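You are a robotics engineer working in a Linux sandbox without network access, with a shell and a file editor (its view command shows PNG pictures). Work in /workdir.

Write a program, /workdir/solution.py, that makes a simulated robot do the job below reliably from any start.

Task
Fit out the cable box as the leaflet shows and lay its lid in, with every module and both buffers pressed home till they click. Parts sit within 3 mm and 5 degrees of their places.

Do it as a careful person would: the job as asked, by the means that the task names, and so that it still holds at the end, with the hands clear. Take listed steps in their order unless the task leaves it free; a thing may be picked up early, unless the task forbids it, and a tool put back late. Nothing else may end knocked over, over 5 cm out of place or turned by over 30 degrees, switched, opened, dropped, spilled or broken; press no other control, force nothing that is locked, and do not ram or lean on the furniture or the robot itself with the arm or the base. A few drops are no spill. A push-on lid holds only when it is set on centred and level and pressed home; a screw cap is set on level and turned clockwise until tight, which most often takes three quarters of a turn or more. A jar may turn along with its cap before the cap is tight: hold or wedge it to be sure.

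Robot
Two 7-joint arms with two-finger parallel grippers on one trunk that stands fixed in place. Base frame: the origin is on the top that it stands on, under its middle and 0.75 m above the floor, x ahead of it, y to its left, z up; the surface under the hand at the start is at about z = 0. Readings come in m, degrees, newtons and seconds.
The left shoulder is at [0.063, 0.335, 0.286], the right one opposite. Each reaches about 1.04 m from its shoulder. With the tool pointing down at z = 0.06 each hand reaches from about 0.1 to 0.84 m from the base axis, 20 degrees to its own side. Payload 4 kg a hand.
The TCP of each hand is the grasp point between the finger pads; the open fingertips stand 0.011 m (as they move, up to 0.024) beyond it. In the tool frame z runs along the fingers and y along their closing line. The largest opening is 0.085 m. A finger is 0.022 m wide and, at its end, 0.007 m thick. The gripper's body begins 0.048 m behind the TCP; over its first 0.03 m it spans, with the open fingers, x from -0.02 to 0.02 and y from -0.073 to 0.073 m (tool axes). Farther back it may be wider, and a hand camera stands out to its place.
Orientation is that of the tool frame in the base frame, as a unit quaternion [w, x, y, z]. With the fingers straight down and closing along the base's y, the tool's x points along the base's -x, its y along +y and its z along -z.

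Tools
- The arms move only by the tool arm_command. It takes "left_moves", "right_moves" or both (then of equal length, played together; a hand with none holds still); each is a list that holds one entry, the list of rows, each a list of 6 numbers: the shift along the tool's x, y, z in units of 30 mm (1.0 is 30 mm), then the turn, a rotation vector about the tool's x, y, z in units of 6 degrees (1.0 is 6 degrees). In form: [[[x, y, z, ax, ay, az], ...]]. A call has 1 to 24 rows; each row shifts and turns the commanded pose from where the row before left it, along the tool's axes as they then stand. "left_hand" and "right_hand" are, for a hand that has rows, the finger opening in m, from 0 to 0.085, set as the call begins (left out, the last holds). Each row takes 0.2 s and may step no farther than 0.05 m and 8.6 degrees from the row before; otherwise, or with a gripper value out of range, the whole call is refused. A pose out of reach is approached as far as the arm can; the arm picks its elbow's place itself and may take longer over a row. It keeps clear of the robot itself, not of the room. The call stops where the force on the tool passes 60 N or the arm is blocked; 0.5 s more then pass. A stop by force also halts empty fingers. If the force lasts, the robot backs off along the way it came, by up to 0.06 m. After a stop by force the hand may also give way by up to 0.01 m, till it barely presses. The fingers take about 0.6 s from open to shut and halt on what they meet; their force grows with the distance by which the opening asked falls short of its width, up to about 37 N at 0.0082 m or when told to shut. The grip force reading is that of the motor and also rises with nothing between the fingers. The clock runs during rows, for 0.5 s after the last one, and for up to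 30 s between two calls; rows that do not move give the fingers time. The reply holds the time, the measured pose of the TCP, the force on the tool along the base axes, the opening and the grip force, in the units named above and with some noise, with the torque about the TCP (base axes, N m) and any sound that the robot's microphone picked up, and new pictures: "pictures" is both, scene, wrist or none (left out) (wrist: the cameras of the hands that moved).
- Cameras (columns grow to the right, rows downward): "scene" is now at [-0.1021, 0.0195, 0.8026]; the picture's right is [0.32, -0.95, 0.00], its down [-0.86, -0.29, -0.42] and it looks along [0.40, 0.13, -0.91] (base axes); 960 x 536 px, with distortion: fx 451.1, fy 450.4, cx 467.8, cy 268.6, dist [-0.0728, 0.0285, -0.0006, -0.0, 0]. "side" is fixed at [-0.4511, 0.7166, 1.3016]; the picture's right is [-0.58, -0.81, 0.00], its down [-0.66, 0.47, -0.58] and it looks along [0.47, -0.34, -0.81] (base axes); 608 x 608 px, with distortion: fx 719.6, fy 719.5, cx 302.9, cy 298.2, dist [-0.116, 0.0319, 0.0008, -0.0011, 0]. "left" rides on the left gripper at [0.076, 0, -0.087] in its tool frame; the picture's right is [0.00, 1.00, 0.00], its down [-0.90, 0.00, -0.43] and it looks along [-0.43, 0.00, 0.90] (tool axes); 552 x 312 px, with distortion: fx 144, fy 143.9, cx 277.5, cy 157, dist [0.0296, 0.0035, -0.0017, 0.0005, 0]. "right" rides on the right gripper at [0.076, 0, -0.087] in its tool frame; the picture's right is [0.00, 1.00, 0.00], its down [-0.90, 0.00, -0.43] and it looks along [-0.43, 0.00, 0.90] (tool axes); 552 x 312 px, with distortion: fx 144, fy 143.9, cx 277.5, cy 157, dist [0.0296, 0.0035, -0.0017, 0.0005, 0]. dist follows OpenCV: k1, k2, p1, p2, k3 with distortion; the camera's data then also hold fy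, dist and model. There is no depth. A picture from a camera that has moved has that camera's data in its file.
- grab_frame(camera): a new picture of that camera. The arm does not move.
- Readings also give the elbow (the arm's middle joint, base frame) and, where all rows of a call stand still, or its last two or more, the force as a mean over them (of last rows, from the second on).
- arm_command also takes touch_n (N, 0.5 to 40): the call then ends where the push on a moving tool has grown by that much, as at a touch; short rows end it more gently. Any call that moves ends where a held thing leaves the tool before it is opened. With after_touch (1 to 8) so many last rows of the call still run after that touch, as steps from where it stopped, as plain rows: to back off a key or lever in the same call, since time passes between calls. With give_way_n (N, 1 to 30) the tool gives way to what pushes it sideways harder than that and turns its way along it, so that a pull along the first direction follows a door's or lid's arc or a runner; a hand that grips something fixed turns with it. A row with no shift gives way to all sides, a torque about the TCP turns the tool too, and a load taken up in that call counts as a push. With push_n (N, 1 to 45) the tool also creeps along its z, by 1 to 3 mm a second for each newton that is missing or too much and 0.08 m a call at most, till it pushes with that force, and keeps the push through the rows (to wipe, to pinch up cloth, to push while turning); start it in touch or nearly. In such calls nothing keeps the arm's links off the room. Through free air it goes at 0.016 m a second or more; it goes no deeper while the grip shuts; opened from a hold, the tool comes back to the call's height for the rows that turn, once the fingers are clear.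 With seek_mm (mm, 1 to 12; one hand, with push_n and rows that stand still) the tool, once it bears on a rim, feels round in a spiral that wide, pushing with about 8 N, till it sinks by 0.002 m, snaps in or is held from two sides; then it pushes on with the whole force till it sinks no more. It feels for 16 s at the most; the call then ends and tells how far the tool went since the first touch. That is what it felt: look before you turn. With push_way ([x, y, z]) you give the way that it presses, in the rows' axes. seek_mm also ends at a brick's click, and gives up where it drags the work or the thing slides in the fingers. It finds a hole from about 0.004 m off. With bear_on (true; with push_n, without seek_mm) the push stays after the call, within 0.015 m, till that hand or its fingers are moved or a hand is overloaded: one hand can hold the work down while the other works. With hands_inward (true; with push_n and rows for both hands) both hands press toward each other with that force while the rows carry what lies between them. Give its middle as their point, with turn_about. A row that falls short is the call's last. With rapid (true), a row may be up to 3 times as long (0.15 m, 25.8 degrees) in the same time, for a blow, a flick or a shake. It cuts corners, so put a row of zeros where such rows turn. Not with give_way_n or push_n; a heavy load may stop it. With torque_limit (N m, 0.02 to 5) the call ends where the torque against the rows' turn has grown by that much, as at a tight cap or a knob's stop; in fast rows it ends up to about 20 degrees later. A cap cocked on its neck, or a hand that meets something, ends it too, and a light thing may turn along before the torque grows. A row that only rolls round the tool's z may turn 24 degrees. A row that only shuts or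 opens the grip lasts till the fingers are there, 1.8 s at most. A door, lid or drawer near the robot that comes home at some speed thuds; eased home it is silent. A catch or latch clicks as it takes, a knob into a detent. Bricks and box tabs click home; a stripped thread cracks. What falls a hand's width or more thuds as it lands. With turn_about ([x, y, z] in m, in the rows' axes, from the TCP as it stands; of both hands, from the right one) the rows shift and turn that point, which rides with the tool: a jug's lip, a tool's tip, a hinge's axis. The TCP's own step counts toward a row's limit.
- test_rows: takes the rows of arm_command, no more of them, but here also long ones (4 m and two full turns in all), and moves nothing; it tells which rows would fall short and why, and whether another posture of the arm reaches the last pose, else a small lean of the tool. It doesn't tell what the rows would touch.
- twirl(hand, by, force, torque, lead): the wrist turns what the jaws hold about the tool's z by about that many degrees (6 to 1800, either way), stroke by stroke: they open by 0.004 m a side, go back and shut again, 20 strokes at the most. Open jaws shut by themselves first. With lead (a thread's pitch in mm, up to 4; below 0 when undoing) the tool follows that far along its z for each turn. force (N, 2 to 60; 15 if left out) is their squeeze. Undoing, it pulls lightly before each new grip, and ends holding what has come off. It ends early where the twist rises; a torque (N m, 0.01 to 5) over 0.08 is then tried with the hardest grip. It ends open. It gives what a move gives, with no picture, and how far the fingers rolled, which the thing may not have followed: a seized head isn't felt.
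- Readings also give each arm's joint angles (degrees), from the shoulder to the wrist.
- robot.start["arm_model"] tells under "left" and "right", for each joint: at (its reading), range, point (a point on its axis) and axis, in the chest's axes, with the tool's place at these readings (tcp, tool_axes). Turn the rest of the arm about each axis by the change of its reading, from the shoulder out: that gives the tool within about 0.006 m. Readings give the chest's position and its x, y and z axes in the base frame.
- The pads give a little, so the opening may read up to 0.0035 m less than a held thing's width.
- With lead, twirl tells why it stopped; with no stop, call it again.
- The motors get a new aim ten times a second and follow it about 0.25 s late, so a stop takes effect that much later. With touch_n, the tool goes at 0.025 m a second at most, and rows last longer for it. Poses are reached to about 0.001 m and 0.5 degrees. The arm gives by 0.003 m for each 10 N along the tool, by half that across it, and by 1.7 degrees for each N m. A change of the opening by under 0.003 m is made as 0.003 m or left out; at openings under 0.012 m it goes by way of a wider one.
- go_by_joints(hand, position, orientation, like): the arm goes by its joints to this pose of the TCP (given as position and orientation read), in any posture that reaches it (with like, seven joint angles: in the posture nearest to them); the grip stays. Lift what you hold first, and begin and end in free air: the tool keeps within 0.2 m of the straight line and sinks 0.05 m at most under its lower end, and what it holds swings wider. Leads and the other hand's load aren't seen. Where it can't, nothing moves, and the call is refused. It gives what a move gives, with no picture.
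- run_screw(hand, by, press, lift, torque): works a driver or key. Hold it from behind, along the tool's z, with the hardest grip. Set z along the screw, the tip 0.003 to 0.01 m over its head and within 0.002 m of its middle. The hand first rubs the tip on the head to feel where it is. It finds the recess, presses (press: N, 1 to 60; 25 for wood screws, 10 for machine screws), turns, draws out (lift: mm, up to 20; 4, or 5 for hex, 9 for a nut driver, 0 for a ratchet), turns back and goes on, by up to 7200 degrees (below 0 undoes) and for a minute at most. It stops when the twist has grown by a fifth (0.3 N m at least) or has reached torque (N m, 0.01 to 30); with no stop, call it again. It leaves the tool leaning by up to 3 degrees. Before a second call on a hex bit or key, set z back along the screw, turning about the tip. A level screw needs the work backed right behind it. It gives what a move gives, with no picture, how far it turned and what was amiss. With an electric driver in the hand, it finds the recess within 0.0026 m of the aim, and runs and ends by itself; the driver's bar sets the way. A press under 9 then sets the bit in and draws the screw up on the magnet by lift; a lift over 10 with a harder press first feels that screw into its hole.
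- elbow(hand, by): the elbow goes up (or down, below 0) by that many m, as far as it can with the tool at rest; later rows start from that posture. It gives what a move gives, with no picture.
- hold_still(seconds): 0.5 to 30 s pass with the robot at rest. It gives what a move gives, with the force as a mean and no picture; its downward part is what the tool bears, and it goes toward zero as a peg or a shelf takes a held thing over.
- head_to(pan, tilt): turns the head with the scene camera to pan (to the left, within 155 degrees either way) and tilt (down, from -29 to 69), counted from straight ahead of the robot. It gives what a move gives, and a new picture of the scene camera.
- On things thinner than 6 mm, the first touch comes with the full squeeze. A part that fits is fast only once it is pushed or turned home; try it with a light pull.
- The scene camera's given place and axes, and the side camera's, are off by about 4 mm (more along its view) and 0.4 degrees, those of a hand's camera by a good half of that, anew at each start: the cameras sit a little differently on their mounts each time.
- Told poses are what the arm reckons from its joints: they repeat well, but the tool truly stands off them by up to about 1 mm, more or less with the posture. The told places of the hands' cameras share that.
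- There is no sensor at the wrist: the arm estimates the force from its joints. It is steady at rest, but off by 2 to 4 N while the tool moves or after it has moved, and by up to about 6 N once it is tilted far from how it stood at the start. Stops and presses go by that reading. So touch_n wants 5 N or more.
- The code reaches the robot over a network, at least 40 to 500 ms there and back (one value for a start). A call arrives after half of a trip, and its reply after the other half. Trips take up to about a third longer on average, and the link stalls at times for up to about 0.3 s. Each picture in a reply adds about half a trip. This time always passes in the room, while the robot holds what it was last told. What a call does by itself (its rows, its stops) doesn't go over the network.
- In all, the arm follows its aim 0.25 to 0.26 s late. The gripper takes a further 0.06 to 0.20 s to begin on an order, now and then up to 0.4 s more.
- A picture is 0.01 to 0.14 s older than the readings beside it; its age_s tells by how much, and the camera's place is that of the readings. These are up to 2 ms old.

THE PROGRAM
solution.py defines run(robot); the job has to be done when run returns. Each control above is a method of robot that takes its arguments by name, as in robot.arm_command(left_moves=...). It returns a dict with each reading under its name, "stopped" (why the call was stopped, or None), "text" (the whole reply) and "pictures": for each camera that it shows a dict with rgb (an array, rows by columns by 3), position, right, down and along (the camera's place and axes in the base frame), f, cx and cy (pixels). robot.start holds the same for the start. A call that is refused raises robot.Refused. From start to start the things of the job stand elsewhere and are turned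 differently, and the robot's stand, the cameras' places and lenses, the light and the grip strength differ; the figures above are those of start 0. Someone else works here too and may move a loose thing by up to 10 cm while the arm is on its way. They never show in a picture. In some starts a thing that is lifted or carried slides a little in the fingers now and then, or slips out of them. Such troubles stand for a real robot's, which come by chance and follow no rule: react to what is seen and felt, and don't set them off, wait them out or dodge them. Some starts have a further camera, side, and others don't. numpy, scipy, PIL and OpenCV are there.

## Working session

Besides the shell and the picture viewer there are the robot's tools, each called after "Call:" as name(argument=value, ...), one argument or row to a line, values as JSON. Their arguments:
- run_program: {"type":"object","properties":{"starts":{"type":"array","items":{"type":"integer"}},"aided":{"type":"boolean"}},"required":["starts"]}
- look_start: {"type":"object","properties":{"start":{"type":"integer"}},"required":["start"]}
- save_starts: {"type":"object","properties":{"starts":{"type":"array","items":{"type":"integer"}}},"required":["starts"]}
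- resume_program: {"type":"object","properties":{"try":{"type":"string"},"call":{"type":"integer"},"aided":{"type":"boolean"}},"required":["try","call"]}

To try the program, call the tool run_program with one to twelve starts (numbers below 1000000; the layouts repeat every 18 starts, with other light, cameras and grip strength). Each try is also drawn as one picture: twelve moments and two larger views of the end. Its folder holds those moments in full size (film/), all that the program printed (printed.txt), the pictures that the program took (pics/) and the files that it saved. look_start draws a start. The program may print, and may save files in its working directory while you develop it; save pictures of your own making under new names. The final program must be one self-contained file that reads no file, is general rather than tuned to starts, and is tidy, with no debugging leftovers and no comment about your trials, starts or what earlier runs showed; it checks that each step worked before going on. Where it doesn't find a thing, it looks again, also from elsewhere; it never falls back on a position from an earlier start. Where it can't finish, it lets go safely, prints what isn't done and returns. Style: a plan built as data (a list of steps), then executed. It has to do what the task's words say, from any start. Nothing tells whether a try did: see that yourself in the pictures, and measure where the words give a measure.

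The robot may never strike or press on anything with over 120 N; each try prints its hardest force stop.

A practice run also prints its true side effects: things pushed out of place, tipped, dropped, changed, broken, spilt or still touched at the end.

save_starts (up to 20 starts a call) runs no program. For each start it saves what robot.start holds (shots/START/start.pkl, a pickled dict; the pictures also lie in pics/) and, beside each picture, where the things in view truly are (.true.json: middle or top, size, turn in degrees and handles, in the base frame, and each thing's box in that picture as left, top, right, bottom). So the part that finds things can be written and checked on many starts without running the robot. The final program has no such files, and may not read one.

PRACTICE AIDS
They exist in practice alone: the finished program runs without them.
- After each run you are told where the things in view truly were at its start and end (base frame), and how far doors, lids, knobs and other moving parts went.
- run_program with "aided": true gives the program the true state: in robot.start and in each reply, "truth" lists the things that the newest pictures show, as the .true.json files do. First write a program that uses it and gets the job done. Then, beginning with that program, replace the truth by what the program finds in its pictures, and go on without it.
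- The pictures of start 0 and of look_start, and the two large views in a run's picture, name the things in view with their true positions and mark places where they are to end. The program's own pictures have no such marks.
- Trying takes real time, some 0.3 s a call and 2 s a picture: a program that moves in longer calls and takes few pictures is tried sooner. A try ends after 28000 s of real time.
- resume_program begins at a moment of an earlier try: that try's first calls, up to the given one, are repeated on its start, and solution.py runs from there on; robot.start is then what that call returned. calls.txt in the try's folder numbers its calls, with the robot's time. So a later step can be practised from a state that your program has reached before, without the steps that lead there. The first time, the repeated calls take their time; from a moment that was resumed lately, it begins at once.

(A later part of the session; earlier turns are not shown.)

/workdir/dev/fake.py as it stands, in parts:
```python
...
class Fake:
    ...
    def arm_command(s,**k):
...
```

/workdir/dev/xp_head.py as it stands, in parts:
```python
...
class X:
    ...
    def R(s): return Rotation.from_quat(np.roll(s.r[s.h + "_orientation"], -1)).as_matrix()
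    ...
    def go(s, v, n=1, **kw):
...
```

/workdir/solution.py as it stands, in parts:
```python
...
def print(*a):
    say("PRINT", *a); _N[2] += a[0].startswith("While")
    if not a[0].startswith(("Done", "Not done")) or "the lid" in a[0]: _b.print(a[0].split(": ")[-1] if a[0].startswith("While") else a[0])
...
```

```bash
cd /workdir && cat src/25_shapes.py
```

```text
# ---------------------------------------------------------------- shapes of the parts

EDGE_STEP = 3 * MM
DOWN = turn(y=180)
ALONG_X, ALONG_Y, ALONG_Z = turn(z=90), turn(), turn(x=90)


def line(start, end, bulge=(0, 0, 0)):
    """Samples of an edge, each a point, a direction and, on a round wall, the wall's normal."""
    way = np.subtract(end, start)
    count = max(1, round(np.linalg.norm(way) / EDGE_STEP))
    return [(start + way * (index + 0.5) / count, unit(way), bulge) for index in range(count)]


def loop(points):
    return [sample for start, end in zip(points, np.roll(points, -1, 0)) for sample in line(start, end)]


def oblong(x, y, z):
    (left, front), (right, back) = extent(x, y)
    return loop([(left, front, z * MM), (right, front, z * MM), (right, back, z * MM), (left, back, z * MM)])


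def spokes(count):
    return spins(np.array([0, 0, 1]), np.arange(count) * 2 * np.pi / count)[:, :, 0]


def ring(radius, z, x=0, y=0):
    return [((spoke * radius + (x, y, z)) * MM, np.cross((0, 0, 1), spoke), (0, 0, 0))
            for spoke in spokes(max(8, round(2 * np.pi * radius * MM / EDGE_STEP)))]


def barrel(radius, z):
    walls = [line((spoke * radius + (0, 0, z[0])) * MM, (spoke * radius + (0, 0, z[1])) * MM, spoke)
             for spoke in spokes(24)]
    return sum(walls, ring(radius, z[0]) + ring(radius, z[1]))


def rims(solids):
    """Samples of the outer edges of a union of boxes."""
    samples = []
    for place, half, _ in solids.parts:
        for first, second in itertools.combinations(CORNERS, 2):
            if (first != second).sum() == 1:
                edge = line(carry(place, first * half), carry(place, second * half))
                around = (CORNERS * (first == second)) @ place[:3, :3].T * 0.2 * MM
                inside = solids.gaps(np.array(edge)[:, :1] + around) < 0
                samples += itertools.compress(edge, inside.sum(1) == 2)
    return samples


@dataclass(eq=False)
class Grasp:
    """The tool's pose in a part's frame. A light grasp squeezes little and feels its way well down round the part.
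    In one that has gone askew, the part has turned in the fingers by an unknown angle."""
    tool: np.ndarray
    width: float
    cost: float
    spares: tuple
    light: bool = False
    askew: bool = False

    @property
    def squeeze(self):
        """By how much the opening asked falls short of the part's width."""
        return 3.2 * MM if self.light else self.width


def fingertip(opening):
    """How far the fingertips stand beyond the TCP."""
    return np.sqrt(0.05715 ** 2 - (opening / 2 - 0.0055) ** 2) - 0.033


@cache
def gripper_solids(opening):
    """The gripper in the tool frame."""
    half, tip = opening / 2 / MM, fingertip(opening) / MM
    joint, knee = np.array([0, half + 26, tip - 51]), np.array([0, 55 + half / 5.3, -60 - half / 1.7])
    finger = (block(11, (half, half + 7), (tip - 37, tip)) + block(7.5, (half + 1, half + 13), (tip - 37, tip - 6.5), 1)
              + block(14, (half, half + 26), (tip - 54, tip - 37), 4)
              + rod((joint + (6, 0, 0)) * MM, (knee + (6, 0, 0)) * MM, 9 * MM).paired("x"))
    return (finger.paired("y") + block(21, 56, (-102, -47), 15) + rod((0, 0, -0.12), (0, 0, -0.31), 0.046)
            + block((-56, -28), 22, (-120, -78), 8))


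@cache
def hand_solids(opening):
    """The gripper with its camera."""
    return gripper_solids(opening) + block((36, 103), 22, (-119, -75), 20) + block((28, 80), 48, (-168, -135), 12)


def pinches(point, closing, width, holds, leans=range(-165, 181, 15), spares=(20, 12, 7), cost=0, light=False):
    """Grasps round a point. A hold tells how far the fingertips reach past it, and how far they lie beside it;
    a spare by how much wider the fingers may open."""
    frame = pose(np.array(point) * MM) @ closing
    return [Grasp(frame @ turn(y=lean) @ DOWN @ turn(z=flip) @ shift(beside * MM, 0, past * MM - fingertip(width * MM)),
                  width * MM, rank, spares, light)
            for rank, (past, beside) in enumerate(holds, cost) for lean in leans for flip in (0, 180)]


def pokes(point, closing=ALONG_Y, width=0):
    """Poses from which to press on a point of a part's top: the fingertips' lowest edge is just over it."""
    frame = pose(np.add(point, (0, 0, 8)) * MM) @ closing
    tips = [frame @ turn(y=lean) @ shift(-np.sign(lean) * 10 * MM, 0, fingertip(width * MM))
            for lean in range(-45, 46, 15)]
    return [Grasp(tip @ DOWN @ turn(z=flip), width * MM, 0, (0,)) for tip in tips for flip in (0, 180)]


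class Shape:
    """A rigid part. Its x runs along the box, its y to the box's back and its z up from its foot."""

    def __init__(self, solids, edges, grasps=(), rests=(), symmetry=1, presses=()):
        self.solids, self.edges, self.presses = solids, np.array(edges, float), presses
        self.corners = solids.corners()
        self.middle = (self.corners.min(0) + self.corners.max(0)) / 2
        self.radius = np.linalg.norm(self.corners - self.middle, axis=1).max()
        self.likes = [turn(z=360 * index / symmetry) for index in range(symmetry)]
        self.rests = [self.laid(rest) for rest in rests]
        lying = np.reshape([rest @ like for rest in self.rests for like in self.likes], (-1, 4, 4))
        self.grasps = [grasp for grasp in grasps if hand_solids(grasp.width).bottoms(lying @ grasp.tool).max() > 0]

    def laid(self, attitude):
        """The pose in which the part, turned like this, lies on a table with its middle over the origin."""
        x, y, _ = attitude[:3, :3] @ self.middle
        return pose((-x, -y, -(self.edges[:, 0] @ attitude[2, :3]).min()), attitude[:3, :3])

    def showing(self, eye, edges):
        """Which of the edge samples show from an eye that is given in the part's frame."""
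        grazing = np.abs((unit(edges[:, 0] - eye) * edges[:, 2]).sum(1)) < np.sin(np.pi / 24)
        return grazing & ~self.solids.hide(eye, edges[:, 0])

    @cached_property
    def sketch(self):
        """A few edge samples, directions all round, and which samples show from each direction."""
        edges = self.edges[np.random.default_rng(0).permutation(len(self.edges))[:180]]
        sights = unit(np.array([way for way in itertools.product(range(-4, 5), repeat=3) if 4 in np.abs(way)]))
        return edges, sights, np.array([self.showing(self.middle + sight * (0.2 + self.radius), edges)
                                        for sight in sights])


UPRIGHT, OVERTURNED = turn(), turn(y=180)
ANY_FACE = (UPRIGHT, turn(y=90), turn(x=90), OVERTURNED)


def box_shape():
    walls = (block(160, 62.5, (0, 3)) + block(160, (59.5, 62.5), (3, 58)).paired("y")
             + (block((157, 160), 59.5, (3, 32)) + block((157, 160), (15, 59.5), (32, 58)).paired("y")).paired("x"))
    webs = joined(block(x, (-6.6, 30.6), (3, 24)) for x in ((20.9, 34.1), (75.9, 89.1), (130.9, 140)))
    solids = walls + webs.paired("x") + block(140, (-14, -6.6), (3, 24)) + block(140, (30.6, 38), (3, 24))
    grasps = [grasp for y in (-61, 61) for grasp in pinches((0, y, 45), ALONG_Y, 3, [(15, 0)], range(-45, 46, 15))]
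    return Shape(solids, rims(solids) + oblong(30, (-50, -30), 4), grasps, [UPRIGHT])


def frame_shape():
    rails = (block(152, (-70.3, -52.6), (15, 18)) + block(152, (51.8, 70.3), (15, 18))
             + block(160, (61.4, 70.3), (18, 22)) + block(165, (64, 67), (0, 15)).paired("y"))
    end = (block((152, 167.6), 70.3, (15, 18)) + block((160, 167.6), (-41.6, 70.3), (18, 22))
           + block((152, 167.6), (-70.3, -41.6), (18, 22)) + block((162, 165), (22, 64), (0, 15)).paired("y")
           + block((120.3, 149), (-55, -25.3), (0, 5.7)))
    solids = rails + end.paired("x")
    holds = [(16.7, 0), (14, 0), (8, 0)]
    grasps = [grasp for y, cost in ((61.2, 0), (-61.4, 4))
              for grasp in pinches((0, y, 18), ALONG_Y, 17.5, holds, range(-45, 46, 15), cost=cost)]
    return Shape(solids, rims(solids) + ring(3, 5.7, -130, -35) + ring(3, 5.7, 130, -35), grasps, [UPRIGHT], 1,
                 pokes((0, 71, 22)))


def lid_shape():
    solids = block(159, 50.5, (0, 3)) + block(35, 3, (3, 18))
    grasps = pinches((0, 0, 12), ALONG_Y, 6.5, [(7, 0), (3.5, 0), (1, 0), (-1, 0)], range(-45, 46, 15))
    return Shape(solids, rims(solids), grasps, [UPRIGHT], 2, pokes((0, 0, 18)))


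def module_shape(span):
    """A module, which is pressed with the fingers so far apart."""
    solids = block(20.3, 18.3, (0, 17)) + block(22.3, 22.3, (17, 33))
    grasps = (pinches((0, 0, 27), ALONG_Y, 45, [(7, 0), (3, 0)]) + pinches((0, 0, 27), ALONG_X, 45, [(7, 0), (3, 0)])
              + pinches((0, 0, 5), ALONG_Y, 36.6, [(4, 0)], range(135, 226, 15))
              + pinches((0, 0, 5), ALONG_X, 40.6, [(4, 0)], range(135, 226, 15))
              + pinches((0, 0, 16.5), ALONG_Z, 33, [(-8, 0)], cost=3))
    presses = pokes((0, 0, 33), ALONG_X, span) + pokes((0, 0, 33)) * (not span)
    return Shape(solids, rims(solids), grasps, ANY_FACE, 2, presses)


def grommet_shape():
    """A grommet, which bows and springs away if it is pinched across its width by only one of its plates."""
    solids = block((1.75, 5.8), 18.9, (0, 30)).paired("x") + block(1.75, 14.6, (4, 30))
    grasps = (pinches((0, 0, 22), ALONG_X, 12, [(7, 0), (3, 0)])
              + pinches((0, 0, 8), ALONG_X, 12, [(7, 0)], range(135, 226, 15))
              + pinches((0, 13, 15), ALONG_X, 12, [(7, 0), (1, 0)], range(45, 136, 15), cost=2)
              + pinches((0, 0, 15), ALONG_Y, 38, [(4.5, 0)], spares=(9,), cost=4, light=True)
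              + pinches((0, 0, 15), ALONG_Z, 29.7, [(4.5, 0), (1.5, 0), (-1, 0), (-4.5, 0)], spares=(9,), light=True))
    return Shape(solids, rims(solids), grasps, ANY_FACE, 2, pokes((0, 0, 30), ALONG_X))


def grommet_contrasts():
    """Pairs of a paler and a darker point: on the ring of each face, and across the groove in the foot."""
    rings = [[(x, 9.3 * y, middle + 9.3 * z) for middle in (16.3, 13.3)] for x in (-5.8, 5.8) for y, z, _ in spokes(24)]
    groove = [[(x, y, 0), (0, y, 0)] for x in (-3.8, 3.8) for y in range(-12, 13, 3)]
    return np.array(rings + groove) * MM


BUFFER_DRUMS = ((2.75, (0, 6.3)), (6.4, (6.3, 18)))


def buffer_shape():
    grasps = (pinches((0, 0, 13.8), ALONG_Y, 12.5, [(2, 6)], [30])
              + pinches((0, 0, 12), ALONG_Y, 12.5, [(4.5, 0), (3, 6), (3, -6)], range(45, 181, 15))
              + pinches((0, 0, 9), ALONG_Z, 18, [(4.5, 0), (3, 7), (3, -7)], [90], cost=2))
    for skew, middle, width in ((22, 12, 16), (45, 11, 19), (72, 9, 19.5)):
        for closing in (turn(x=skew), turn(x=-skew)):
            grasps += pinches((0, 0, middle), closing, width, [(4.5, 0), (3, 6), (3, -6)], range(45, 136, 15), cost=4)
    return Shape(joined(drum(*size) for size in BUFFER_DRUMS), sum((barrel(*size) for size in BUFFER_DRUMS), []),
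                 grasps, [turn(y=90), OVERTURNED], 24, pokes((0, 0, 18)))


def holder_shape():
    solids = block(45, 18, (0, 12))
    return Shape(solids, rims(solids), rests=[UPRIGHT, turn(x=90)], symmetry=2)


@dataclass(eq=False)
class Kind:
    """A kind of part. Turned by its twin it has the same outline, and only its marks tell the two poses apart."""
    name: str
    shape: Shape
    colour: str = None
    marks: list = ()
    twin: np.ndarray = None

    @property
    def small(self):
        return self.shape.radius < 0.1


MODULE, QUARTER = module_shape(0), turn(z=90)
BOX = Kind("box", box_shape())
FRAME = Kind("frame", frame_shape())
LID = Kind("lid", lid_shape())
SWITCH = Kind("switch", module_shape(22), "red", oblong(10, 15.5, 33), QUARTER)
SOCKET = Kind("socket", MODULE, "black", oblong(2, (15.7, 19.7), 33) + oblong(2, (-19.7, -15.7), 33), QUARTER)
CHARGER = Kind("charger", MODULE, "blue", oblong(7, (5.2, 11.2), 33) + oblong(7, (-11.2, -5.2), 33), QUARTER)
DATA = Kind("data module", MODULE, "white", oblong(6.5, 5.25, 33), QUARTER)
GROMMET = Kind("grommet", grommet_shape(), "black", grommet_contrasts(), raised(OVERTURNED, 30 * MM))
BUFFER = Kind("buffer", buffer_shape(), "pale")
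HOLDER = Kind("buffer holder", holder_shape(), "wood")
```

```bash
cd /workdir && cat dev/t_hard.py dev/xp_head.py dev/x_five.py dev/resume.py dev/ev.sh dev/lg.sh; cd dev && OMP_NUM_THREADS=1 python t_hard.py 37 2>&1 | cut -c1-200
```

```text
"""All hard presses (bear_down) in the logs: kind, tilt, opening, force before the snap, stop peak."""
import glob, re, sys
import numpy as np
first = int(sys.argv[1]) if len(sys.argv) > 1 else 44
pat = re.compile(r"c(\d+) t\d+ cpu\d+ arm (\{.*?\}) \((\S+) (\S+) (\S+) \| yaw (\S+) tilt (\S+)\) q \[.*?\] F \[(.*?)\] w(\S+)(.*)")
for path in sorted(glob.glob('/workdir/runs/0*/log.txt')):
    run = path.split('/')[-2]
    if int(run[:3]) < first: continue
    step, seq, note = '', [], ''
    def flush():
        if len(seq) >= 2 and max(s['F'][2] for s in seq) > 12 and 'click' in step:
            snap = next((i for i, s in enumerate(seq) if 'snap' in s['rest']), None)
            before = seq[snap - 1] if snap else max(seq, key=lambda s: s['F'][2])
            peak = re.search(r'limit at (\d+)', ' '.join(s['rest'] for s in seq))
            blocked = 'blocked' in ' '.join(s['rest'] for s in seq)
            drop = before['p'][2] - seq[snap]['p'][2] if snap else 0
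            print(f"{run[:3]}_{run[9:]:4s} c{seq[0]['c']:<5d}{step.split()[3][:7]:8s} tilt {seq[0]['tilt']:4.0f} w{seq[0]['w']:3.0f} {'SNAP' if snap is not None else 'no  '} F {before['F'][2]:3.0f} lat {np.hypot(*before['F'][:2]):3.0f} drop {drop:4.1f} slid {np.hypot(*(before['p']-seq[0]['p'])[:2]):3.1f} {'PEAK '+peak.group(1) if peak else ''}{' blocked' if blocked else ''} | {note}")
    for line in open(path):
        m = pat.search(line)
        if m and re.fullmatch(r"\{'\w+_moves': 1\}", m.group(2)):
            seq.append(dict(c=int(m.group(1)), p=np.array([float(m.group(i)) for i in (3, 4, 5)]), tilt=float(m.group(7)),
                            F=np.array(eval(m.group(8))), w=float(m.group(9)), rest=m.group(10)))
            continue
        flush(); seq = []
        if line.startswith('STEP'): step = line
        if line.startswith(' misfit'): note = ' '.join(line.split()[-6:])
import numpy as np
from scipy.spatial.transform import Rotation
class X:
    def __init__(s, robot, hand): s.robot, s.h, s.r = robot, hand, robot.start
    @property
    def R(s): return Rotation.from_quat(np.roll(s.r[s.h + "_orientation"], -1)).as_matrix()
    @property
    def F(s): return np.array(s.r[s.h + "_ft_force"])
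    @property
    def p(s): return np.array(s.r[s.h + "_position"]) * 1e3
    def go(s, v, n=1, **kw):
        if "push_n" in kw: kw["push_way"] = (-s.R[2]).tolist()
        s.r = q = s.robot.arm_command(**{s.h + "_moves": [[[*(s.R.T @ np.array(v) / 30), 0, 0, 0]] * n]}, **kw)
        kw.pop("push_way", None)
        s.heard = [l for l in q["text"].split("\n") if l.startswith("heard")]
        odd = [l[:160] for l in q["text"].split("\n") if not l.startswith(("left", "right", "t:", "chest", "head ", "heard", "stop"))]
        print(kw, "t%.1f" % q["t"], s.p.round(1).tolist(), s.F.tolist(), s.heard or "", (q["stopped"] or "")[8:110], odd or "")
        return q["stopped"]
del PLAN[5:]
def _resumed(self):
    b = self.bench; run_, k = open('/workdir/dev/resume.txt').read().split()
    things, mounts, b.height, b.leaflet, _N[0] = _pickle.load(open(f'/workdir/runs/{run_}/state{k}.pkl', 'rb'))
    b.mounts.update(mounts); self.body.fixed_cameras = [c for c in mounts if c not in HANDS]
    for t, (p, f, g) in zip(b.things, things): t.place, t.found, t.fitted = p, f, g
del PLAN[:int(open('/workdir/dev/resume.txt').read().split()[1])]
Fitter.prepare = _resumed
Fitter.make_room = lambda self, steps: None
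#!/bin/bash
# ev.sh run from to [width]: events only
grep -n "^ note\|^PRINT\|^ move \|^ wayout\|^ hold\|^ misfit\|^ entered\|^STEP\|^ top\|^ boxshift\|heard" /workdir/runs/$1/log.txt | awk -F: -v a=$2 -v b=$3 '$1>=a && $1<=b' | sed -e "s/ q \[[^]]*\]//" -e "s/'//g" -e 's/shown \([0-9]*\) /n\1 /' -e 's/| yaw //g' -e 's/ tilt / /g' -e 's/ score 0.00//' -e 's/While trying to [^:]*://' -e 's/ stopped.*//' -e 's/ cpu.*}//' | cut -c1-${4:-130}
#!/bin/bash
# lg.sh run from to  : compact log lines
sed -n "$2,$3p" /workdir/runs/$1/log.txt | sed -e "s/'//g" -e 's/ q \[[^]]*\]//' -e 's/stopped in row \([0-9]*\).*changed by.*/TOUCH r\1/' -e 's/\(left\|right\)_moves: /n/' -e 's/ cpu[0-9]*//' -e 's/, like: \[[^]]*\]//' -e 's/| yaw //g' -e 's/ tilt / /g' -e 's/^ *//' -e 's/ *$//' | grep -v "test_rows.*every row" | awk '/^view/{printf " v%s", $2; next} {printf "\n%s", $0}' | cut -c1-${4:-170}; echo
040_101  c484  buffer   tilt   14 w  0 no   F  59 lat   2 drop  0.0 slid 1.4  | aside 0.3 high 1.8 askew 2.5
040_101  c509  buffer   tilt    5 w  0 SNAP F  36 lat   3 drop  0.2 slid 0.9  | aside 1.5 high 1.4 askew 5.2
040_102  c199  switch   tilt   30 w 22 no   F  56 lat   2 drop  0.0 slid 1.4 PEAK 61 | aside 0.3 high 4.3 askew 0.3
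040_102  c222  switch   tilt   33 w 22 no   F  58 lat   2 drop  0.0 slid 0.5  | aside 0.3 high 2.8 askew 3.1
040_102  c281  socket   tilt   15 w  0 no   F  41 lat   1 drop  0.0 slid 1.6  blocked | aside 0.0 high -0.0 askew 0.0
040_102  c307  socket   tilt   15 w  0 no   F  38 lat   2 drop  0.0 slid 0.7  blocked | aside 0.0 high 2.2 askew 0.0
040_102  c349  socket   tilt   13 w  0 SNAP F  21 lat   6 drop  0.9 slid 1.1  | aside 0.2 high 3.0 askew 4.0
040_102  c443  socket   tilt    0 w  0 SNAP F  32 lat   2 drop  2.4 slid 1.9  | aside 0.0 high -0.0 askew 0.0
040_102  c734  buffer   tilt   21 w  0 no   F  31 lat   1 drop  0.0 slid 2.2  blocked | aside 1.0 high 0.4 askew 5.6
040_102  c760  buffer   tilt   16 w  0 no   F  34 lat   3 drop  0.0 slid 2.5  blocked | aside 0.8 high 0.9 askew 3.3
040_102  c837  buffer   tilt    2 w  0 SNAP F  37 lat   5 drop  0.9 slid 0.5  | aside 2.5 high 1.7 askew 15.3
040_99   c515  buffer   tilt    2 w  0 SNAP F  29 lat   4 drop  0.7 slid 0.3  | aside 0.2 high 1.7 askew 2.5
040_99   c616  buffer   tilt    3 w  0 SNAP F  34 lat   5 drop  0.4 slid 1.3  | aside 0.4 high 0.6 askew 3.0
043_102  c198  switch   tilt   30 w 22 SNAP F  32 lat   1 drop  1.4 slid 0.5  | aside 0.4 high 4.7 askew 0.6
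043_102  c250  socket   tilt   30 w  0 SNAP F  33 lat   2 drop  3.0 slid 0.1  | aside 0.0 high -0.0 askew 0.0
043_102  c294  socket   tilt   15 w  0 SNAP F  38 lat   1 drop  2.2 slid 0.2  | aside 0.0 high -0.0 askew 0.0
043_102  c645  buffer   tilt   25 w  0 SNAP F  34 lat   3 drop  1.0 slid 0.2  | aside 1.2 high 0.6 askew 6.5
043_102  c712  buffer   tilt   16 w  0 no   F  58 lat   1 drop  0.0 slid 0.8  | aside 2.5 high 1.3 askew 15.7
043_102  c738  buffer   tilt    2 w  0 SNAP F  40 lat   6 drop  0.8 slid 0.4  | aside 0.9 high 0.6 askew 2.0
044_117  c436  buffer   tilt   14 w  0 SNAP F  17 lat   2 drop  1.0 slid 0.0  | aside 0.4 high 1.1 askew 2.5
044_126  c209  charger  tilt   13 w  0 SNAP F  36 lat   2 drop  3.6 slid 1.0  | aside 0.4 high 6.6 askew 2.3
044_126  c265  data     tilt    2 w  0 SNAP F  28 lat   4 drop  3.8 slid 0.3  | aside 0.3 high 6.4 askew 1.5
044_145  c321  data     tilt   31 w  0 SNAP F  38 lat   2 drop  1.9 slid 0.1  | aside 1.1 high 4.2 askew 1.2
049_135  c482  buffer   tilt   13 w  0 no   F  57 lat   3 drop  0.0 slid 0.3  | aside 1.8 high 1.3 askew 13.3
049_138  c121  switch   tilt   33 w 22 SNAP F  35 lat   2 drop  4.3 slid 0.3  | aside 0.5 high 6.1 askew 3.0
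049_140  c459  buffer   tilt   14 w  0 SNAP F  32 lat   1 drop  0.3 slid 0.6  | aside 0.9 high 0.6 askew 1.8
051_156  c591  buffer   tilt   30 w  0 SNAP F  39 lat   2 drop  0.8 slid 0.2  | aside 1.1 high -1.1 askew 0.6
051_156  c661  buffer   tilt   13 w  0 no   F  58 lat   2 drop  0.0 slid 0.4  | aside 0.6 high 0.9 askew 2.2
051_156  c687  buffer   tilt   15 w  0 no   F  60 lat   3 drop  0.0 slid 0.7  | aside 0.6 high 0.8 askew 0.0
051_156  c714  buffer   tilt   15 w  0 SNAP F  37 lat   2 drop  0.5 slid 0.2  | aside 0.6 high 0.8 askew 0.0
056_159  c126  switch   tilt   15 w 22 no   F  59 lat   0 drop  0.0 slid 0.4  | aside 0.5 high 6.5 askew 0.5
056_159  c153  switch   tilt   12 w 22 no   F  60 lat   4 drop  0.0 slid 0.7  | aside 0.8 high 4.9 askew 2.9
056_159  c183  switch   tilt   18 w 23 no   F  55 lat   1 drop  0.0 slid 3.9 PEAK 60 | aside 0.1 high 5.4 askew 3.1
056_159  c214  switch   tilt   48 w 22 no   F  56 lat   6 drop  0.0 slid 1.5  blocked | aside 0.4 high 5.1 askew 2.7
056_159  c313  switch   tilt   13 w 22 no   F  56 lat   2 drop  0.0 slid 0.5  | aside 0.3 high 6.6 askew 2.3
056_159  c339  switch   tilt   18 w 23 no   F  59 lat   2 drop  0.0 slid 0.7  | aside 0.4 high 5.2 askew 3.5
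056_159  c368  switch   tilt   42 w 22 no   F  57 lat   5 drop  0.0 slid 0.3  | aside 0.9 high 5.7 askew 3.2
056_159  c396  switch   tilt   11 w 22 no   F  57 lat   4 drop  0.0 slid 0.6  | aside 0.9 high 5.8 askew 3.4
056_159  c486  switch   tilt   44 w 22 SNAP F  41 lat   1 drop  3.6 slid 0.3  | aside 0.6 high 7.5 askew 2.6
056_159  c537  socket   tilt   15 w  0 no   F  57 lat   2 drop  0.0 slid 0.6  | aside 0.0 high 0.0 askew 0.0
056_159  c560  socket   tilt   15 w  0 SNAP F  36 lat   3 drop  3.9 slid 0.3  | aside 0.0 high 4.4 askew 0.0
056_159  c651  charger  tilt   14 w  0 SNAP F  51 lat   3 drop  3.3 slid 0.1 PEAK 123 | aside 0.8 high 6.3 askew 1.4
056_159  c704  data     tilt    1 w  0 SNAP F  32 lat   4 drop  3.8 slid 0.2  | aside 0.2 high 6.5 askew 0.4
056_160  c394  buffer   tilt   15 w  0 SNAP F  49 lat   3 drop  0.4 slid 0.4  | aside 0.1 high 0.9 askew 0.9
056_160  c468  buffer   tilt   12 w  0 SNAP F  34 lat   2 drop  0.2 slid 0.2  | aside 0.5 high 1.9 askew 2.2
056_163  c307  data     tilt   30 w  0 SNAP F  50 lat   1 drop  4.2 slid 1.4  | aside 0.7 high 6.2 askew 0.8
056_164  c162  switch   tilt   15 w 22 SNAP F  53 lat   3 drop  3.8 slid 1.3 PEAK 86 | aside 0.3 high 6.2 askew 1.4
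056_164  c242  socket   tilt   15 w  0 SNAP F  55 lat   2 drop  3.9 slid 1.0 PEAK 74 | aside 0.0 high -0.0 askew 0.0
057_159  c126  switch   tilt   13 w 22 no   F  53 lat   3 drop  0.0 slid 1.2  | aside 0.3 high 6.7 askew 2.1
057_159  c178  switch   tilt   18 w 22 no   F  49 lat   2 drop  0.0 slid 1.3  | aside 0.3 high 4.8 askew 3.4
057_159  c227  switch   tilt   27 w 22 no   F  47 lat   2 drop  0.0 slid 0.4  | aside 0.8 high 5.1 askew 3.1
057_159  c279  switch   tilt   12 w 22 SNAP F  21 lat   5 drop  1.7 slid 0.7  | aside 0.7 high 5.0 askew 3.2
057_159  c342  socket   tilt   15 w  0 SNAP F  46 lat   6 drop  3.4 slid 1.0 PEAK 152 | aside 0.0 high 0.0 askew 0.0
057_159  c441  charger  tilt   13 w  0 SNAP F  45 lat   4 drop  3.7 slid 0.6  | aside 0.3 high 6.5 askew 2.2
057_159  c501  data     tilt    0 w  0 SNAP F  32 lat   4 drop  4.0 slid 0.6  | aside 0.3 high 6.5 askew 0.5
```

```bash
cd /workdir && grep -n "c34[0-9] \|c35[0-9] \|c36[0-9] \|c37[0-9] " runs/057_start159/log.txt | sed -e "s/'//g" -e 's/ q \[[^]]*\]//' -e 's/ cpu[0-9]*//' | cut -c1-330
```

```text
322:   c340 t712 arm {right_moves: 17, touch_n: 6} (258.2 -160.1 69.3 | yaw -133.5 tilt 15.1) F [-1.5, 0.8, 2.6] w0.0  stopped in row 3 (right hand): the force on the tool changed by as much as was asked; the commanded pose now lies on the rows line, as far along as t 
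323:   c341 t713 arm {right_moves: 16, touch_n: 6} (258.3 -160.0 69.3 | yaw -133.5 tilt 15.1) F [-1.9, 0.7, 3.1] w0.0  stopped in row 3 (right hand): the force on the tool changed by as much as was asked; the commanded pose now lies on the rows line, as far along as t 
324:   c342 t714 arm {right_moves: 1} (258.2 -160.0 69.3 | yaw -133.5 tilt 15.1) F [-2.4, 0.3, 8.2] w0.0   
325:   c343 t715 arm {right_moves: 1} (258.2 -160.1 69.1 | yaw -133.5 tilt 14.9) F [-2.9, 1.5, 16.9] w0.0   
326:   c344 t716 arm {right_moves: 1} (258.5 -159.9 68.8 | yaw -133.7 tilt 14.9) F [-3.4, 0.5, 21.8] w0.0   
327:   c345 t717 arm {right_moves: 1} (258.8 -159.7 68.1 | yaw -133.7 tilt 14.9) F [-3.0, 0.0, 29.1] w0.0   
328:   c346 t718 arm {right_moves: 1} (258.8 -159.7 68.1 | yaw -133.8 tilt 14.9) F [-2.1, -2.2, 33.8] w0.0   
329:   c347 t719 arm {right_moves: 1} (258.7 -159.7 68.0 | yaw -133.7 tilt 14.6) F [-0.3, -2.0, 33.5] w0.0   
330:   c348 t720 arm {right_moves: 1} (258.6 -159.8 68.0 | yaw -133.7 tilt 14.5) F [-0.4, 0.7, 32.9] w0.0   
331:   c349 t721 arm {right_moves: 1} (258.8 -160.0 68.0 | yaw -133.4 tilt 14.4) F [-4.7, 4.3, 35.7] w0.0   
332:   c350 t722 arm {right_moves: 1} (258.9 -160.0 67.8 | yaw -133.6 tilt 14.5) F [-4.1, 2.8, 38.5] w0.0   
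333:   c351 t723 arm {right_moves: 1} (258.9 -159.9 67.8 | yaw -133.7 tilt 14.7) F [-2.8, -2.0, 38.8] w0.0   
334:   c352 t724 arm {right_moves: 1} (258.8 -159.8 67.8 | yaw -133.7 tilt 14.6) F [-1.0, -3.3, 38.6] w0.0   
335:   c353 t725 arm {right_moves: 1} (258.7 -159.9 67.8 | yaw -133.8 tilt 14.4) F [0.3, -2.4, 37.6] w0.0   
336:   c354 t726 arm {right_moves: 1} (258.7 -160.0 67.7 | yaw -133.7 tilt 14.2) F [-1.1, 2.4, 40.3] w0.0   
337:   c355 t727 arm {right_moves: 1} (258.8 -160.1 67.7 | yaw -133.5 tilt 14.1) F [-2.9, 5.3, 40.3] w0.0   
338:   c356 t728 arm {right_moves: 1} (258.9 -160.1 67.7 | yaw -133.5 tilt 14.4) F [-5.3, 3.5, 41.0] w0.0   
339:   c357 t729 arm {right_moves: 1} (258.9 -159.9 67.6 | yaw -133.7 tilt 14.6) F [-3.7, -1.2, 45.1] w0.0   
340:   c358 t730 arm {right_moves: 1} (258.8 -159.8 67.6 | yaw -133.9 tilt 14.7) F [0.6, -5.4, 42.5] w0.0   
341:   c359 t731 arm {right_moves: 1} (258.8 -159.9 67.6 | yaw -133.8 tilt 14.4) F [0.4, -2.9, 44.3] w0.0   
342:   c360 t732 arm {right_moves: 1} (258.7 -160.0 67.4 | yaw -133.7 tilt 13.9) F [1.5, 3.0, 43.5] w0.0   
343:   c361 t733 arm {right_moves: 1} (258.8 -160.1 67.4 | yaw -133.6 tilt 14.1) F [-2.4, 4.9, 46.6] w0.0   
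344:   c362 t734 arm {right_moves: 1} (259.1 -160.2 67.3 | yaw -133.5 tilt 14.3) F [-5.9, 4.6, 47.7] w0.0   
345:   c363 t735 arm {right_moves: 1} (259.2 -160.0 67.2 | yaw -133.6 tilt 14.7) F [-5.3, -1.5, 45.3] w0.0   
346:   c364 t736 arm {right_moves: 1} (259.1 -159.9 67.2 | yaw -133.9 tilt 14.6) F [-1.6, -6.1, 47.6] w0.0   
347:   c365 t737 arm {right_moves: 1} (258.9 -160.0 67.1 | yaw -133.8 tilt 14.3) F [0.9, -2.9, 46.2] w0.0   
348:   c366 t738 arm {right_moves: 1} (258.9 -160.2 67.1 | yaw -133.7 tilt 13.8) F [1.5, 2.7, 45.2] w0.0   
349:   c367 t738 arm {right_moves: 1} (259.1 -160.4 67.0 | yaw -133.4 tilt 13.8) F [-3.6, 5.3, 45.8] w0.0   
350:   c368 t740 arm {right_moves: 1} (264.2 -160.7 63.6 | yaw -133.7 tilt 13.8) F [0.3, 1.1, 2.7] w0.0 [heard: snap] stopped in row 1 (right hand): the force on the tool passed its limit at 152 N (the readings are from after the stop); the commanded pose is now the m 
351:   c369 t742 arm {right_moves: 23, touch_n: 12} (264.2 -160.8 63.6 | yaw -133.7 tilt 14.0) F [0.5, 2.4, 2.0] w0.0  stopped in row 8 (right hand): the force on the tool changed by as much as was asked; the commanded pose now lies on the rows line, as far along as t 
352:   c370 t743 arm {right_moves: 3} (264.2 -160.9 76.7 | yaw -133.7 tilt 13.8) F [-0.4, 1.1, 0.6] w0.0   
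353:   c371 t745 arm {right_moves: 6} (258.4 -159.8 137.5 | yaw -133.2 tilt 14.7) F [0.4, 1.4, 1.8] w0.0   
357:   c372 t750 go_ {hand: right, like: [-28.0, 37.0, 0.0, 103.0, 0.0, 40.0, -2.0]} (463.5 -540.3 73.3 | yaw -210.3 tilt 0.2) F [-0.9, 1.8, 2.5] w0.0   
358:   c373 t750 arm {right_moves: 1, pictures: wrist} (463.5 -540.0 73.8 | yaw -210.3 tilt 0.2) F [-0.1, 2.8, 2.6] w0.0   
360:   c374 t756 go_ {hand: right, like: [-17.0, 37.0, 0.0, 105.0, 33.0, 37.0, 80.0]} (489.7 -563.8 80.6 | yaw -89.7 tilt 19.9) F [-2.2, 1.0, 0.8] w0.0   
361:   c375 t757 arm {right_moves: 1, pictures: wrist} (489.9 -563.8 80.5 | yaw -89.7 tilt 19.9) F [-2.3, 0.9, 0.8] w0.0   
365:   c376 t759 arm {right_moves: 1, right_hand: 0.065} (489.9 -563.8 80.5 | yaw -89.7 tilt 19.9) F [-2.2, 1.0, 0.8] w65.2   
366:   c377 t761 go_ {hand: right, like: [-28.0, 37.0, 0.0, 95.0, 0.0, 48.0, 57.0]} (490.2 -555.3 103.6 | yaw -151.3 tilt 0.2) F [0.1, 1.8, 0.9] w65.2   
367:   c378 test_rows {right_moves: 4} every row is in reach
368:   c379 t763 arm {right_moves: 1, pictures: wrist} (490.1 -555.2 103.6 | yaw -151.2 tilt 0.2) F [0.1, 1.8, 1.0] w65.2   
```

```bash
cd /workdir && cat src/70_grasps.py
```

```text
# ---------------------------------------------------------------- choosing grasps

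LEAD = 60 * MM
MOUTH = 6 * MM
STEEPEST = 63
# About how far the robot keeps its grippers from its own body.
BERTH = 15 * MM


@dataclass(eq=False)
class Approach:
    """How an arm comes to a part at a place: from its hover along the lead to the mouth, then straight down."""
    arm: Arm
    grasp: Grasp
    like: np.ndarray
    stroke: np.ndarray
    opening: float
    posture: np.ndarray
    cost: float

    def poses(self, place):
        """The tool at the hover, at the mouth and on the part, for a part that lies about as planned."""
        tool = place @ self.like @ self.grasp.tool
        return [pose(stop[:3, 3] - self.stroke[-1, :3, 3]) @ tool for stop in self.stroke[::2]]


def approaches(arms, thing, place, grasps, entry=0.0, laden=True, likes=None):
    """The best approach for each arm and grasp that can get at a thing in a place, and take it along if laden."""
    options = [(grasp, like, place @ like @ grasp.tool) for grasp in grasps for like in likes or thing.shape.likes]
    options = [option for option in options if -option[2][2, 2] > np.cos(np.radians(STEEPEST))]
    found = []
    for width in {grasp.width for grasp, _, _ in options}:
        shut = hand_solids(width)
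        clear = [(grasp, like, tool) for grasp, like, tool in options
                 if grasp.width == width and shut.bottoms(tool) > arms[0].body.bench.height + 0.3 * MM]
        found += [approach for arm in arms if clear for approach in weighed(arm, thing, place, clear, entry, laden)]
    return {(approach.arm, approach.grasp): approach for approach in sorted(found, key=lambda approach: -approach.cost)}


def weighed(arm, thing, place, options, entry, laden):
    """The approaches that an arm can make for grasps of one width, with their costs."""
    picks, strokes = [], []
    for grasp, like, tool in options:
        mouth = raised(tool, entry + MOUTH)
        for way in [np.array([0, 0, 1])] + [-tool[:3, 2]] * bool(tool[2, 2] > -0.9):
            picks.append((grasp, like))
            strokes.append([pose(way * lead) @ mouth for lead in (LEAD, LEAD / 2, 0)] + [raised(tool, entry / 2), tool])
    strokes, clearance = np.array(strokes), arm.clearance(without=thing)
    postures, costs = clearance.postures(strokes[:, ::2])
    costs += 4 * (1 + strokes[:, -1, 2, 2]) + [0.5 * grasp.cost + arm.misgivings(stroke[-1])
                                                for (grasp, _), stroke in zip(picks, strokes)]
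    usable = np.flatnonzero(np.isfinite(costs))
    width, spares = picks[0][0].width, picks[0][0].spares
    usable = usable[hand_solids(width).gaps_to(clearance.room, strokes[usable, -1], 2 * MM) > 0]
    if laden:
        lifted = np.tile(place, (len(usable), 2, 1, 1))
        lifted[..., :3, 3] += strokes[usable, :2, :3, 3] - strokes[usable, -1:, :3, 3]
        tight = min(3 * MM, thing.shape.solids.gaps_to(clearance.room, place) - MM)
        usable = usable[(thing.shape.solids.gaps_to(clearance.room, lifted) > (2 * MM, tight)).all(1)]
    berths = gripper_solids(width + min(spares) * MM).gaps_to(STAND, strokes[usable, ::2], BERTH)
    costs[usable] += 1.5 * ramp(berths.min(1), BERTH, BERTH / 2)
    room = clearance.room + thing.shape.solids.moved(place)
    for rank, spare in enumerate(spares):
        opening = width + spare * MM
        gaps = hand_solids(opening).gaps_to(room, strokes[usable], 8 * MM).min(1)
        for index, gap in zip(usable, gaps):
            if gap > 1.2 * MM:
                yield Approach(arm, *picks[index], strokes[index], opening, postures[index],
                               costs[index] + 0.1 * rank + 1.5 * ramp(gap, 7 * MM, MM) ** 2)
        usable = usable[(gaps < 5 * MM) & (gaps > -6 * MM)]


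def free_spots(body, thing, haste=False):
    """Points of the table with room round them: first those that both arms reach well or, in haste, those near the
    thing; last those where work has failed."""
    bench = body.bench
    points = bench.chart(0.02, 0.1).points(bench.height).reshape(-1, 3)
    room = body.blinds(bench.company(thing)).gaps(points + (0, 0, 15 * MM)) - min(thing.shape.radius, 0.08)
    reaches = np.array([np.linalg.norm((points - arm.chain.shoulder)[:, :2], axis=1) for arm in body.arms])
    strain, far = np.abs(reaches - 0.47).max(0), np.linalg.norm(points - bench.the(BOX).middle, axis=1)
    failed = sum(np.linalg.norm(points - tool[:3, 3], axis=1) < 0.08 for arm in body.arms for tool in arm.failures)
    costs = np.maximum(strain, 0.19) - np.minimum(room, 0.08) + 0.15 * far + failed
    spots = []
    for index in np.argsort(costs + haste * np.linalg.norm((points - thing.middle)[:, :2], axis=1)):
        if room[index] > 25 * MM and all(np.linalg.norm(points[index] - spot) > 0.09 for spot in spots):
            spots.append(points[index])
    return spots


def stopovers(body, thing, spot, anyhow=False):
    """Poses in which a part can be laid down at a spot, to be taken up again in another way; unless it may lie anyhow,
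    one that is the right way up stays so. A buffer that is tipped over is let go higher, as the fingers reach lower."""
    shape, room = thing.shape, body.blinds([thing])
    righted = abs(thing.place[2, 2] - shape.rests[0][2, 2]) < 0.3 or len(shape.rests) == 1
    spot = spot + (0, 0, 9 * MM * (thing.kind is BUFFER and not righted))
    places = [pose(spot) @ turn(z=yaw) @ rest for rest in shape.rests[:None if anyhow else 1 if righted else -1]
              for yaw in range(0, 180 if rest[2, 2] > 0.9 and len(shape.likes) > 1 else 360, 45)]
    return [place for place in places if thing.kind.small or (
        shape.solids.gaps_to(room, place) > 20 * MM and body.bench.bears(carry(place, shape.corners)))]


def arching(way, place):
    """An approach with the frame, changed so that it comes down in an arc round the far rail's place."""
    side = np.sign(way.grasp.tool[1, 3])
    span = place[:3, 1] * side * 0.13
    stroke = [pose(span * (np.cos(angle) - 1) + (0, 0, 0.13 * np.sin(angle))) @ way.stroke[-1]
              for angle in np.radians((90, 60, 30, 0))]
    stroke = np.array([raised(stroke[0], LEAD)] + stroke)
    postures, costs = way.arm.clearance().postures(stroke[None])
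    return replace(way, stroke=stroke, posture=postures[0], cost=way.cost + costs[0])


def best_pair(takes, gives):
    """The cheapest two approaches, one of each kind, that share arm and grasp, with their cost."""
    return min(((takes[key].cost + gives[key].cost + 2, takes[key], gives[key]) for key in takes if key in gives),
               key=lambda entry: entry[0], default=(np.inf, None, None))


def next_move(body, thing, seat, entry):
    """The first leg of the best way, if any, to bring a thing to its seat: how to take it, how to give it and where."""
    def ways(place, height=0.0):
        return approaches(body.arms, thing, place, thing.shape.grasps, height)

    places = [thing.place, seat]
    stands = [ways(thing.place, entry * (apart(thing.place, seat) < entry + MOUTH)), ways(seat, entry)]
    if not stands[1]:
        raise Trouble(f"no hand can get at the seat of the {thing.kind.name}")
    for tried, spot in enumerate(free_spots(body, thing)[:14] + [None]):
        costs = np.array([[best_pair(takes, gives)[0] for gives in stands] for takes in stands])
        if thing.kind.small and body.bench.aloft(thing.shape, thing.place):
            costs[0, 1] = costs[1, 0] = np.inf
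        lengths, onward = dijkstra(costs, indices=1, return_predecessors=True)
        if spot is None or not stands[0] or lengths[0] < 5.5 + 1.5 * tried:
            break
        places += stopovers(body, thing, spot)
        stands += [ways(place) for place in places[len(stands):]]
    if np.isinf(lengths[0]):
        return None, None, None
    return *best_pair(stands[0], stands[onward[0]])[1:], places[onward[0]]


@cache
def tiptoes():
    """Poses of the shut hand, leaning this way and that, in which its lowest point is at the origin."""
    balls, tools = hand_solids(0).balls, []
    for aside, ahead, roll in itertools.product(range(-45, 46, 15), range(-45, 46, 15), range(0, 360, 90)):
        tool = turn(x=aside) @ turn(y=ahead) @ DOWN @ turn(z=roll)
        points = carry(tool, balls[:, :3]) - balls[:, 3:] * (0, 0, 1)
        tools.append(pose(-points[points[:, 2] < points[:, 2].min() + 0.1 * MM].mean(0)) @ tool)
    return np.array([tool for tool in tools if np.linalg.norm(tool[:3, 3]) < 30 * MM])


def nudges(thing, way):
    """Poses of the shut hand, in a thing's frame, for shoving the thing along a way or dragging it by its top."""
    points = carry(thing.place, thing.shape.corners) - thing.middle
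    rear, low, high = (points @ way).min(), points[:, 2].min(), points[:, 2].max()
    spots = [(rear - behind * MM, aside * MM, low + 2 * MM) for behind in (5, 10, 17) for aside in (0, 5, -5)]
    if thing.kind is not BUFFER:
        spots.append((0, 0, high + 3 * MM))
    frame = inverse(thing.place) @ pose(thing.middle) @ turn(z=heading(way))
    return np.vstack([frame @ pose(spot) @ tiptoes() for spot in spots])


def glancing(shape, way, across, tools):
    """For each pose of the shut hand, by what share a shove along a way would send a shape across it instead."""
    def gaps(moves):
        return shape.solids.gaps_to(hand_solids(0), np.linalg.inv(np.array([pose(move) for move in moves]) @ tools))

    ahead = np.zeros((len(tools), 3))
    for _ in range(4):
        ahead += np.outer(gaps(ahead) - 2 * MM, way)
    return np.abs(gaps(ahead + across * 3 * MM) - gaps(ahead - across * 3 * MM)) / (6 * MM)


def way_out(body, thing):
    """How to come at a thing that no hand can take, and where to nudge it so that one can."""
    room, axes, found = body.blinds([thing]), thing.place[:3, :3], []
    tight = min(thing.shape.solids.gaps_to(room, thing.place), 4 * MM) - 2 * MM
    ways = sorted(spokes(36), key=lambda way: -abs(way @ axes[:, 2]))
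    for far, way in itertools.product((45, 20, 90, 160) if thing.kind is BUFFER else (20, 45, 90, 160), ways):
        places = np.array([pose(way * length * MM) @ thing.place for length in np.linspace(0, far, 2 + far // 15)])
        if (thing.shape.solids.gaps_to(room, places).min() < tight or body.bench.peril(places[-1, :3, 3]) > 5
                or not approaches(body.arms, thing, places[-1], thing.shape.grasps)):
            continue
        tools = nudges(thing, way)
        tools = tools[hand_solids(0).gaps_to(room, places[:, None] @ tools, 2 * MM).min(0) > MM]
        slants = np.zeros(len(tools))
        if thing.kind is BUFFER and len(tools):
            slants = glancing(thing.shape, way @ axes, np.cross(way, (0, 0, 1)) @ axes, tools)
        grasps = [Grasp(tool, 0, 12 * slant, (0,)) for tool, slant in zip(tools, slants)]
        cost, take, _ = best_pair(*(approaches(body.arms, thing, place, grasps, laden=False, likes=[pose()])
                                    for place in (thing.place, places[-1])))
        found += [(cost, take, places[-1])] if take else []
        if any(cost < 7 + len(found) / 2 for cost, _, _ in found):
            break
    if not found:
        raise Trouble(f"no hand can get at the {thing.kind.name}")
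    return min(found, key=lambda entry: entry[0])[1:]


def awkward(body, steps, place, among):
    """Those among the steps whose seats no hand gets at well with the box in a place."""
    bench, found = body.bench, []
    with bench.supposing():
        bench.move(bench.the(BOX), place)
        for step in steps:
            part, seat = bench.loose(step.kind, place @ step.seat), place @ step.seat
            if step in among and all(way.cost > 3.2 for way in
                                     approaches(body.arms, part, seat, part.shape.grasps, step.entry).values()):
                found.append(step)
            part.place, part.found, part.fitted = seat, True, True
    return found


def box_shift(body, steps, origin):
    """How to take the box and where near its origin to shift it, if the hands then get at the seats better."""
    bench, box = body.bench, body.bench.the(BOX)
    start, room = box.place, body.blinds(bench.company(box))

    def ways(place):
        return approaches(body.arms, box, place, box.shape.grasps, 30 * MM, laden=False)

    def round_about(place, among):
        return [step for spoke in spokes(4) for step in awkward(body, steps, place @ pose(spoke * 4 * MM), among)]

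    def clear(place):
        passing = np.array(between(start, place, 10 * MM, 6))
        gaps = box.shape.solids.gaps_to(room, passing)
        return bench.bears(carry(place, box.shape.corners)) and gaps[-1] > 12 * MM and gaps.min() > 2 * MM

    worst = round_about(start, steps)
    places = [origin @ pose(spoke * length) @ turn(z=yaw)
              for yaw in (0, 12, -12, 24, -24) for length in (0.025, 0.04) for spoke in spokes(12) if worst]
    fair = itertools.islice((place for place in places if clear(place) and not awkward(body, steps, place, worst)), 8)
    for count, place in sorted(((len(round_about(place, worst)), place) for place in fair), key=lambda entry: entry[0]):
        cost, take, _ = best_pair(ways(start), ways(place))
        if count < len(worst) and np.isfinite(cost) and not awkward(body, steps, place, steps):
            return take, place
    return None, None
```

```bash
cd /workdir
cat dev/xp_head.py > solution.py && cat >> solution.py <<'EOF'
def run(robot):
    x = X(robot, "right")
    ey = x.R[:, 1] * (1, 1, 0); ey /= np.linalg.norm(ey)
    ex = np.cross(ey, (0, 0, -1.0))
    print("tool z", x.R[:, 2].round(2), "ex", ex.round(2), x.p, x.F)
    p0, slack = x.p, x.F
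    def to(a, z, n=1):
        for _ in range(n):
            f = x.F - slack
            v = np.clip((f - (a * ex + (0, 0, z))) / 2.5, -4, 4)
            x.r = q = robot.arm_command(right_moves=[[[*(x.R.T @ v / 30), 0, 0, 0]]])
            f, d = x.F - slack, x.p - p0
            heard = [l for l in q["text"].split("\n") if l.startswith("heard")]
            print(a, z, "F %.1f %.1f %.1f" % (f @ ex, f @ ey, f[2]), "d %.1f %.1f %.1f" % (d @ ex, d @ ey, d[2]), "T", np.round(q["right_torque"], 2).tolist(), heard or "", (q["stopped"] or "")[30:90])
            if heard or q["stopped"]: return True
    seq = [(0, 10), (0, 20), (0, 30), (0, 35), (0, 35)] + [(a, 35) for a in (4, 8, 12, 12, 8, 4, 0, -4, -8, -12, -12, -8, -4, 0)] + [(a, 40) for a in (4, 8, 12, 12, 8, 4, 0, -4, -8, -12, -12, -8, -4, 0)]
    for a, z in seq:
        if to(a, z): break
    x.go((0, 0, 5), 5)
EOF
```

```text
(no output)
```

Call:
resume_program(
  try="057_start159",
  call=341,
)

```text
start 159: the program ran to its end; ended at 723 s after 9 calls; force stops 0; side effects: none; picture: runs/058_start159/film.png
truly, at the start (base frame, m): cable box middle [0.293, -0.203, 0.025], turned -43.0 degrees; cord grommet middle [-0.096, -0.014, 0.011], turned 26.0 degrees; cord grommet middle [0.065, -0.122, 0.011], turned 123.0 degrees; flap frame middle [0.256, 0.064, 0.007], turned -44.0 degrees; flap lid middle [0.569, -0.216, 0.005], turned -39.0 degrees; switch module middle [0.436, -0.487, 0.013], turned 136.0 degrees; socket module middle [0.491, -0.555, 0.013], turned -151.0 degrees; socket module middle [0.246, -0.399, 0.013], turned 155.0 degrees; charger module middle [0.47, -0.409, 0.013], turned 173.0 degrees; data module middle [0.567, -0.473, 0.013], turned 91.0 degrees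; lid buffer middle [0.234, -0.295, 0.003], turned 40.0 degrees; lid buffer middle [0.022, -0.233, 0.003], turned -27.0 degrees; cable box leaflet middle [0.537, 0.059, 0.129], turned -44.0 degrees
truly, at the end (base frame, m): cable box middle [0.293, -0.203, 0.025], turned -43.0 degrees; cord grommet middle [-0.096, -0.014, 0.011], turned 26.0 degrees; cord grommet middle [0.065, -0.122, 0.011], turned 123.0 degrees; flap frame middle [0.256, 0.064, 0.007], turned -44.0 degrees; flap lid middle [0.569, -0.216, 0.005], turned -39.0 degrees; switch module middle [0.221, -0.12, 0.021], turned 137.0 degrees; socket module middle [0.491, -0.555, 0.013], turned -151.0 degrees; socket module middle [0.261, -0.157, 0.021], turned 137.0 degrees; charger module middle [0.47, -0.409, 0.013], turned 173.0 degrees; data module middle [0.567, -0.473, 0.013], turned 91.0 degrees; lid buffer middle [0.194, -0.237, 0.003], turned -67.0 degrees; lid buffer middle [0.022, -0.233, 0.003], turned -27.0 degrees; buffer holder middle [0.128, 0.011, 0.002], turned -44.0 degrees; cable box leaflet middle [0.537, 0.059, 0.129], turned -44.0 degrees
tool z [-0.18 -0.19 -0.97] ex [0.69 0.72 0.  ] [ 258.3 -160.1   69.3] [-1.9  0.7  3.1]
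0 10 F -1.4 -0.2 10.7 d -0.1 -0.1 -0.1 T [0.01, -0.37, 0.12]  
0 20 F -0.6 1.0 17.9 d 0.1 0.0 -0.5 T [0.02, -0.37, 0.08]  
0 30 F -1.8 -1.9 28.6 d 0.4 0.1 -1.2 T [-0.03, -0.38, 0.18]  
0 35 F -2.2 0.3 35.2 d 0.4 0.0 -1.4 T [-0.04, -0.41, 0.2]  
0 35 F -1.1 1.3 35.2 d 0.3 0.0 -1.5 T [-0.05, -0.43, 0.17]  
4 35 F 1.2 -0.7 34.5 d 0.2 0.1 -1.5 T [0.03, -0.46, 0.17]  
8 35 F 6.6 0.9 32.2 d -0.1 0.1 -1.6 T [0.09, -0.44, 0.21]  
12 35 F 3.3 0.1 26.0 d -5.2 0.7 -5.9 T [-0.11, -0.44, 0.09] ['heard: snap'] 
{} t722.9 [252.3, -166.9, 79.0] [-1.0, 1.1, 0.9]
```

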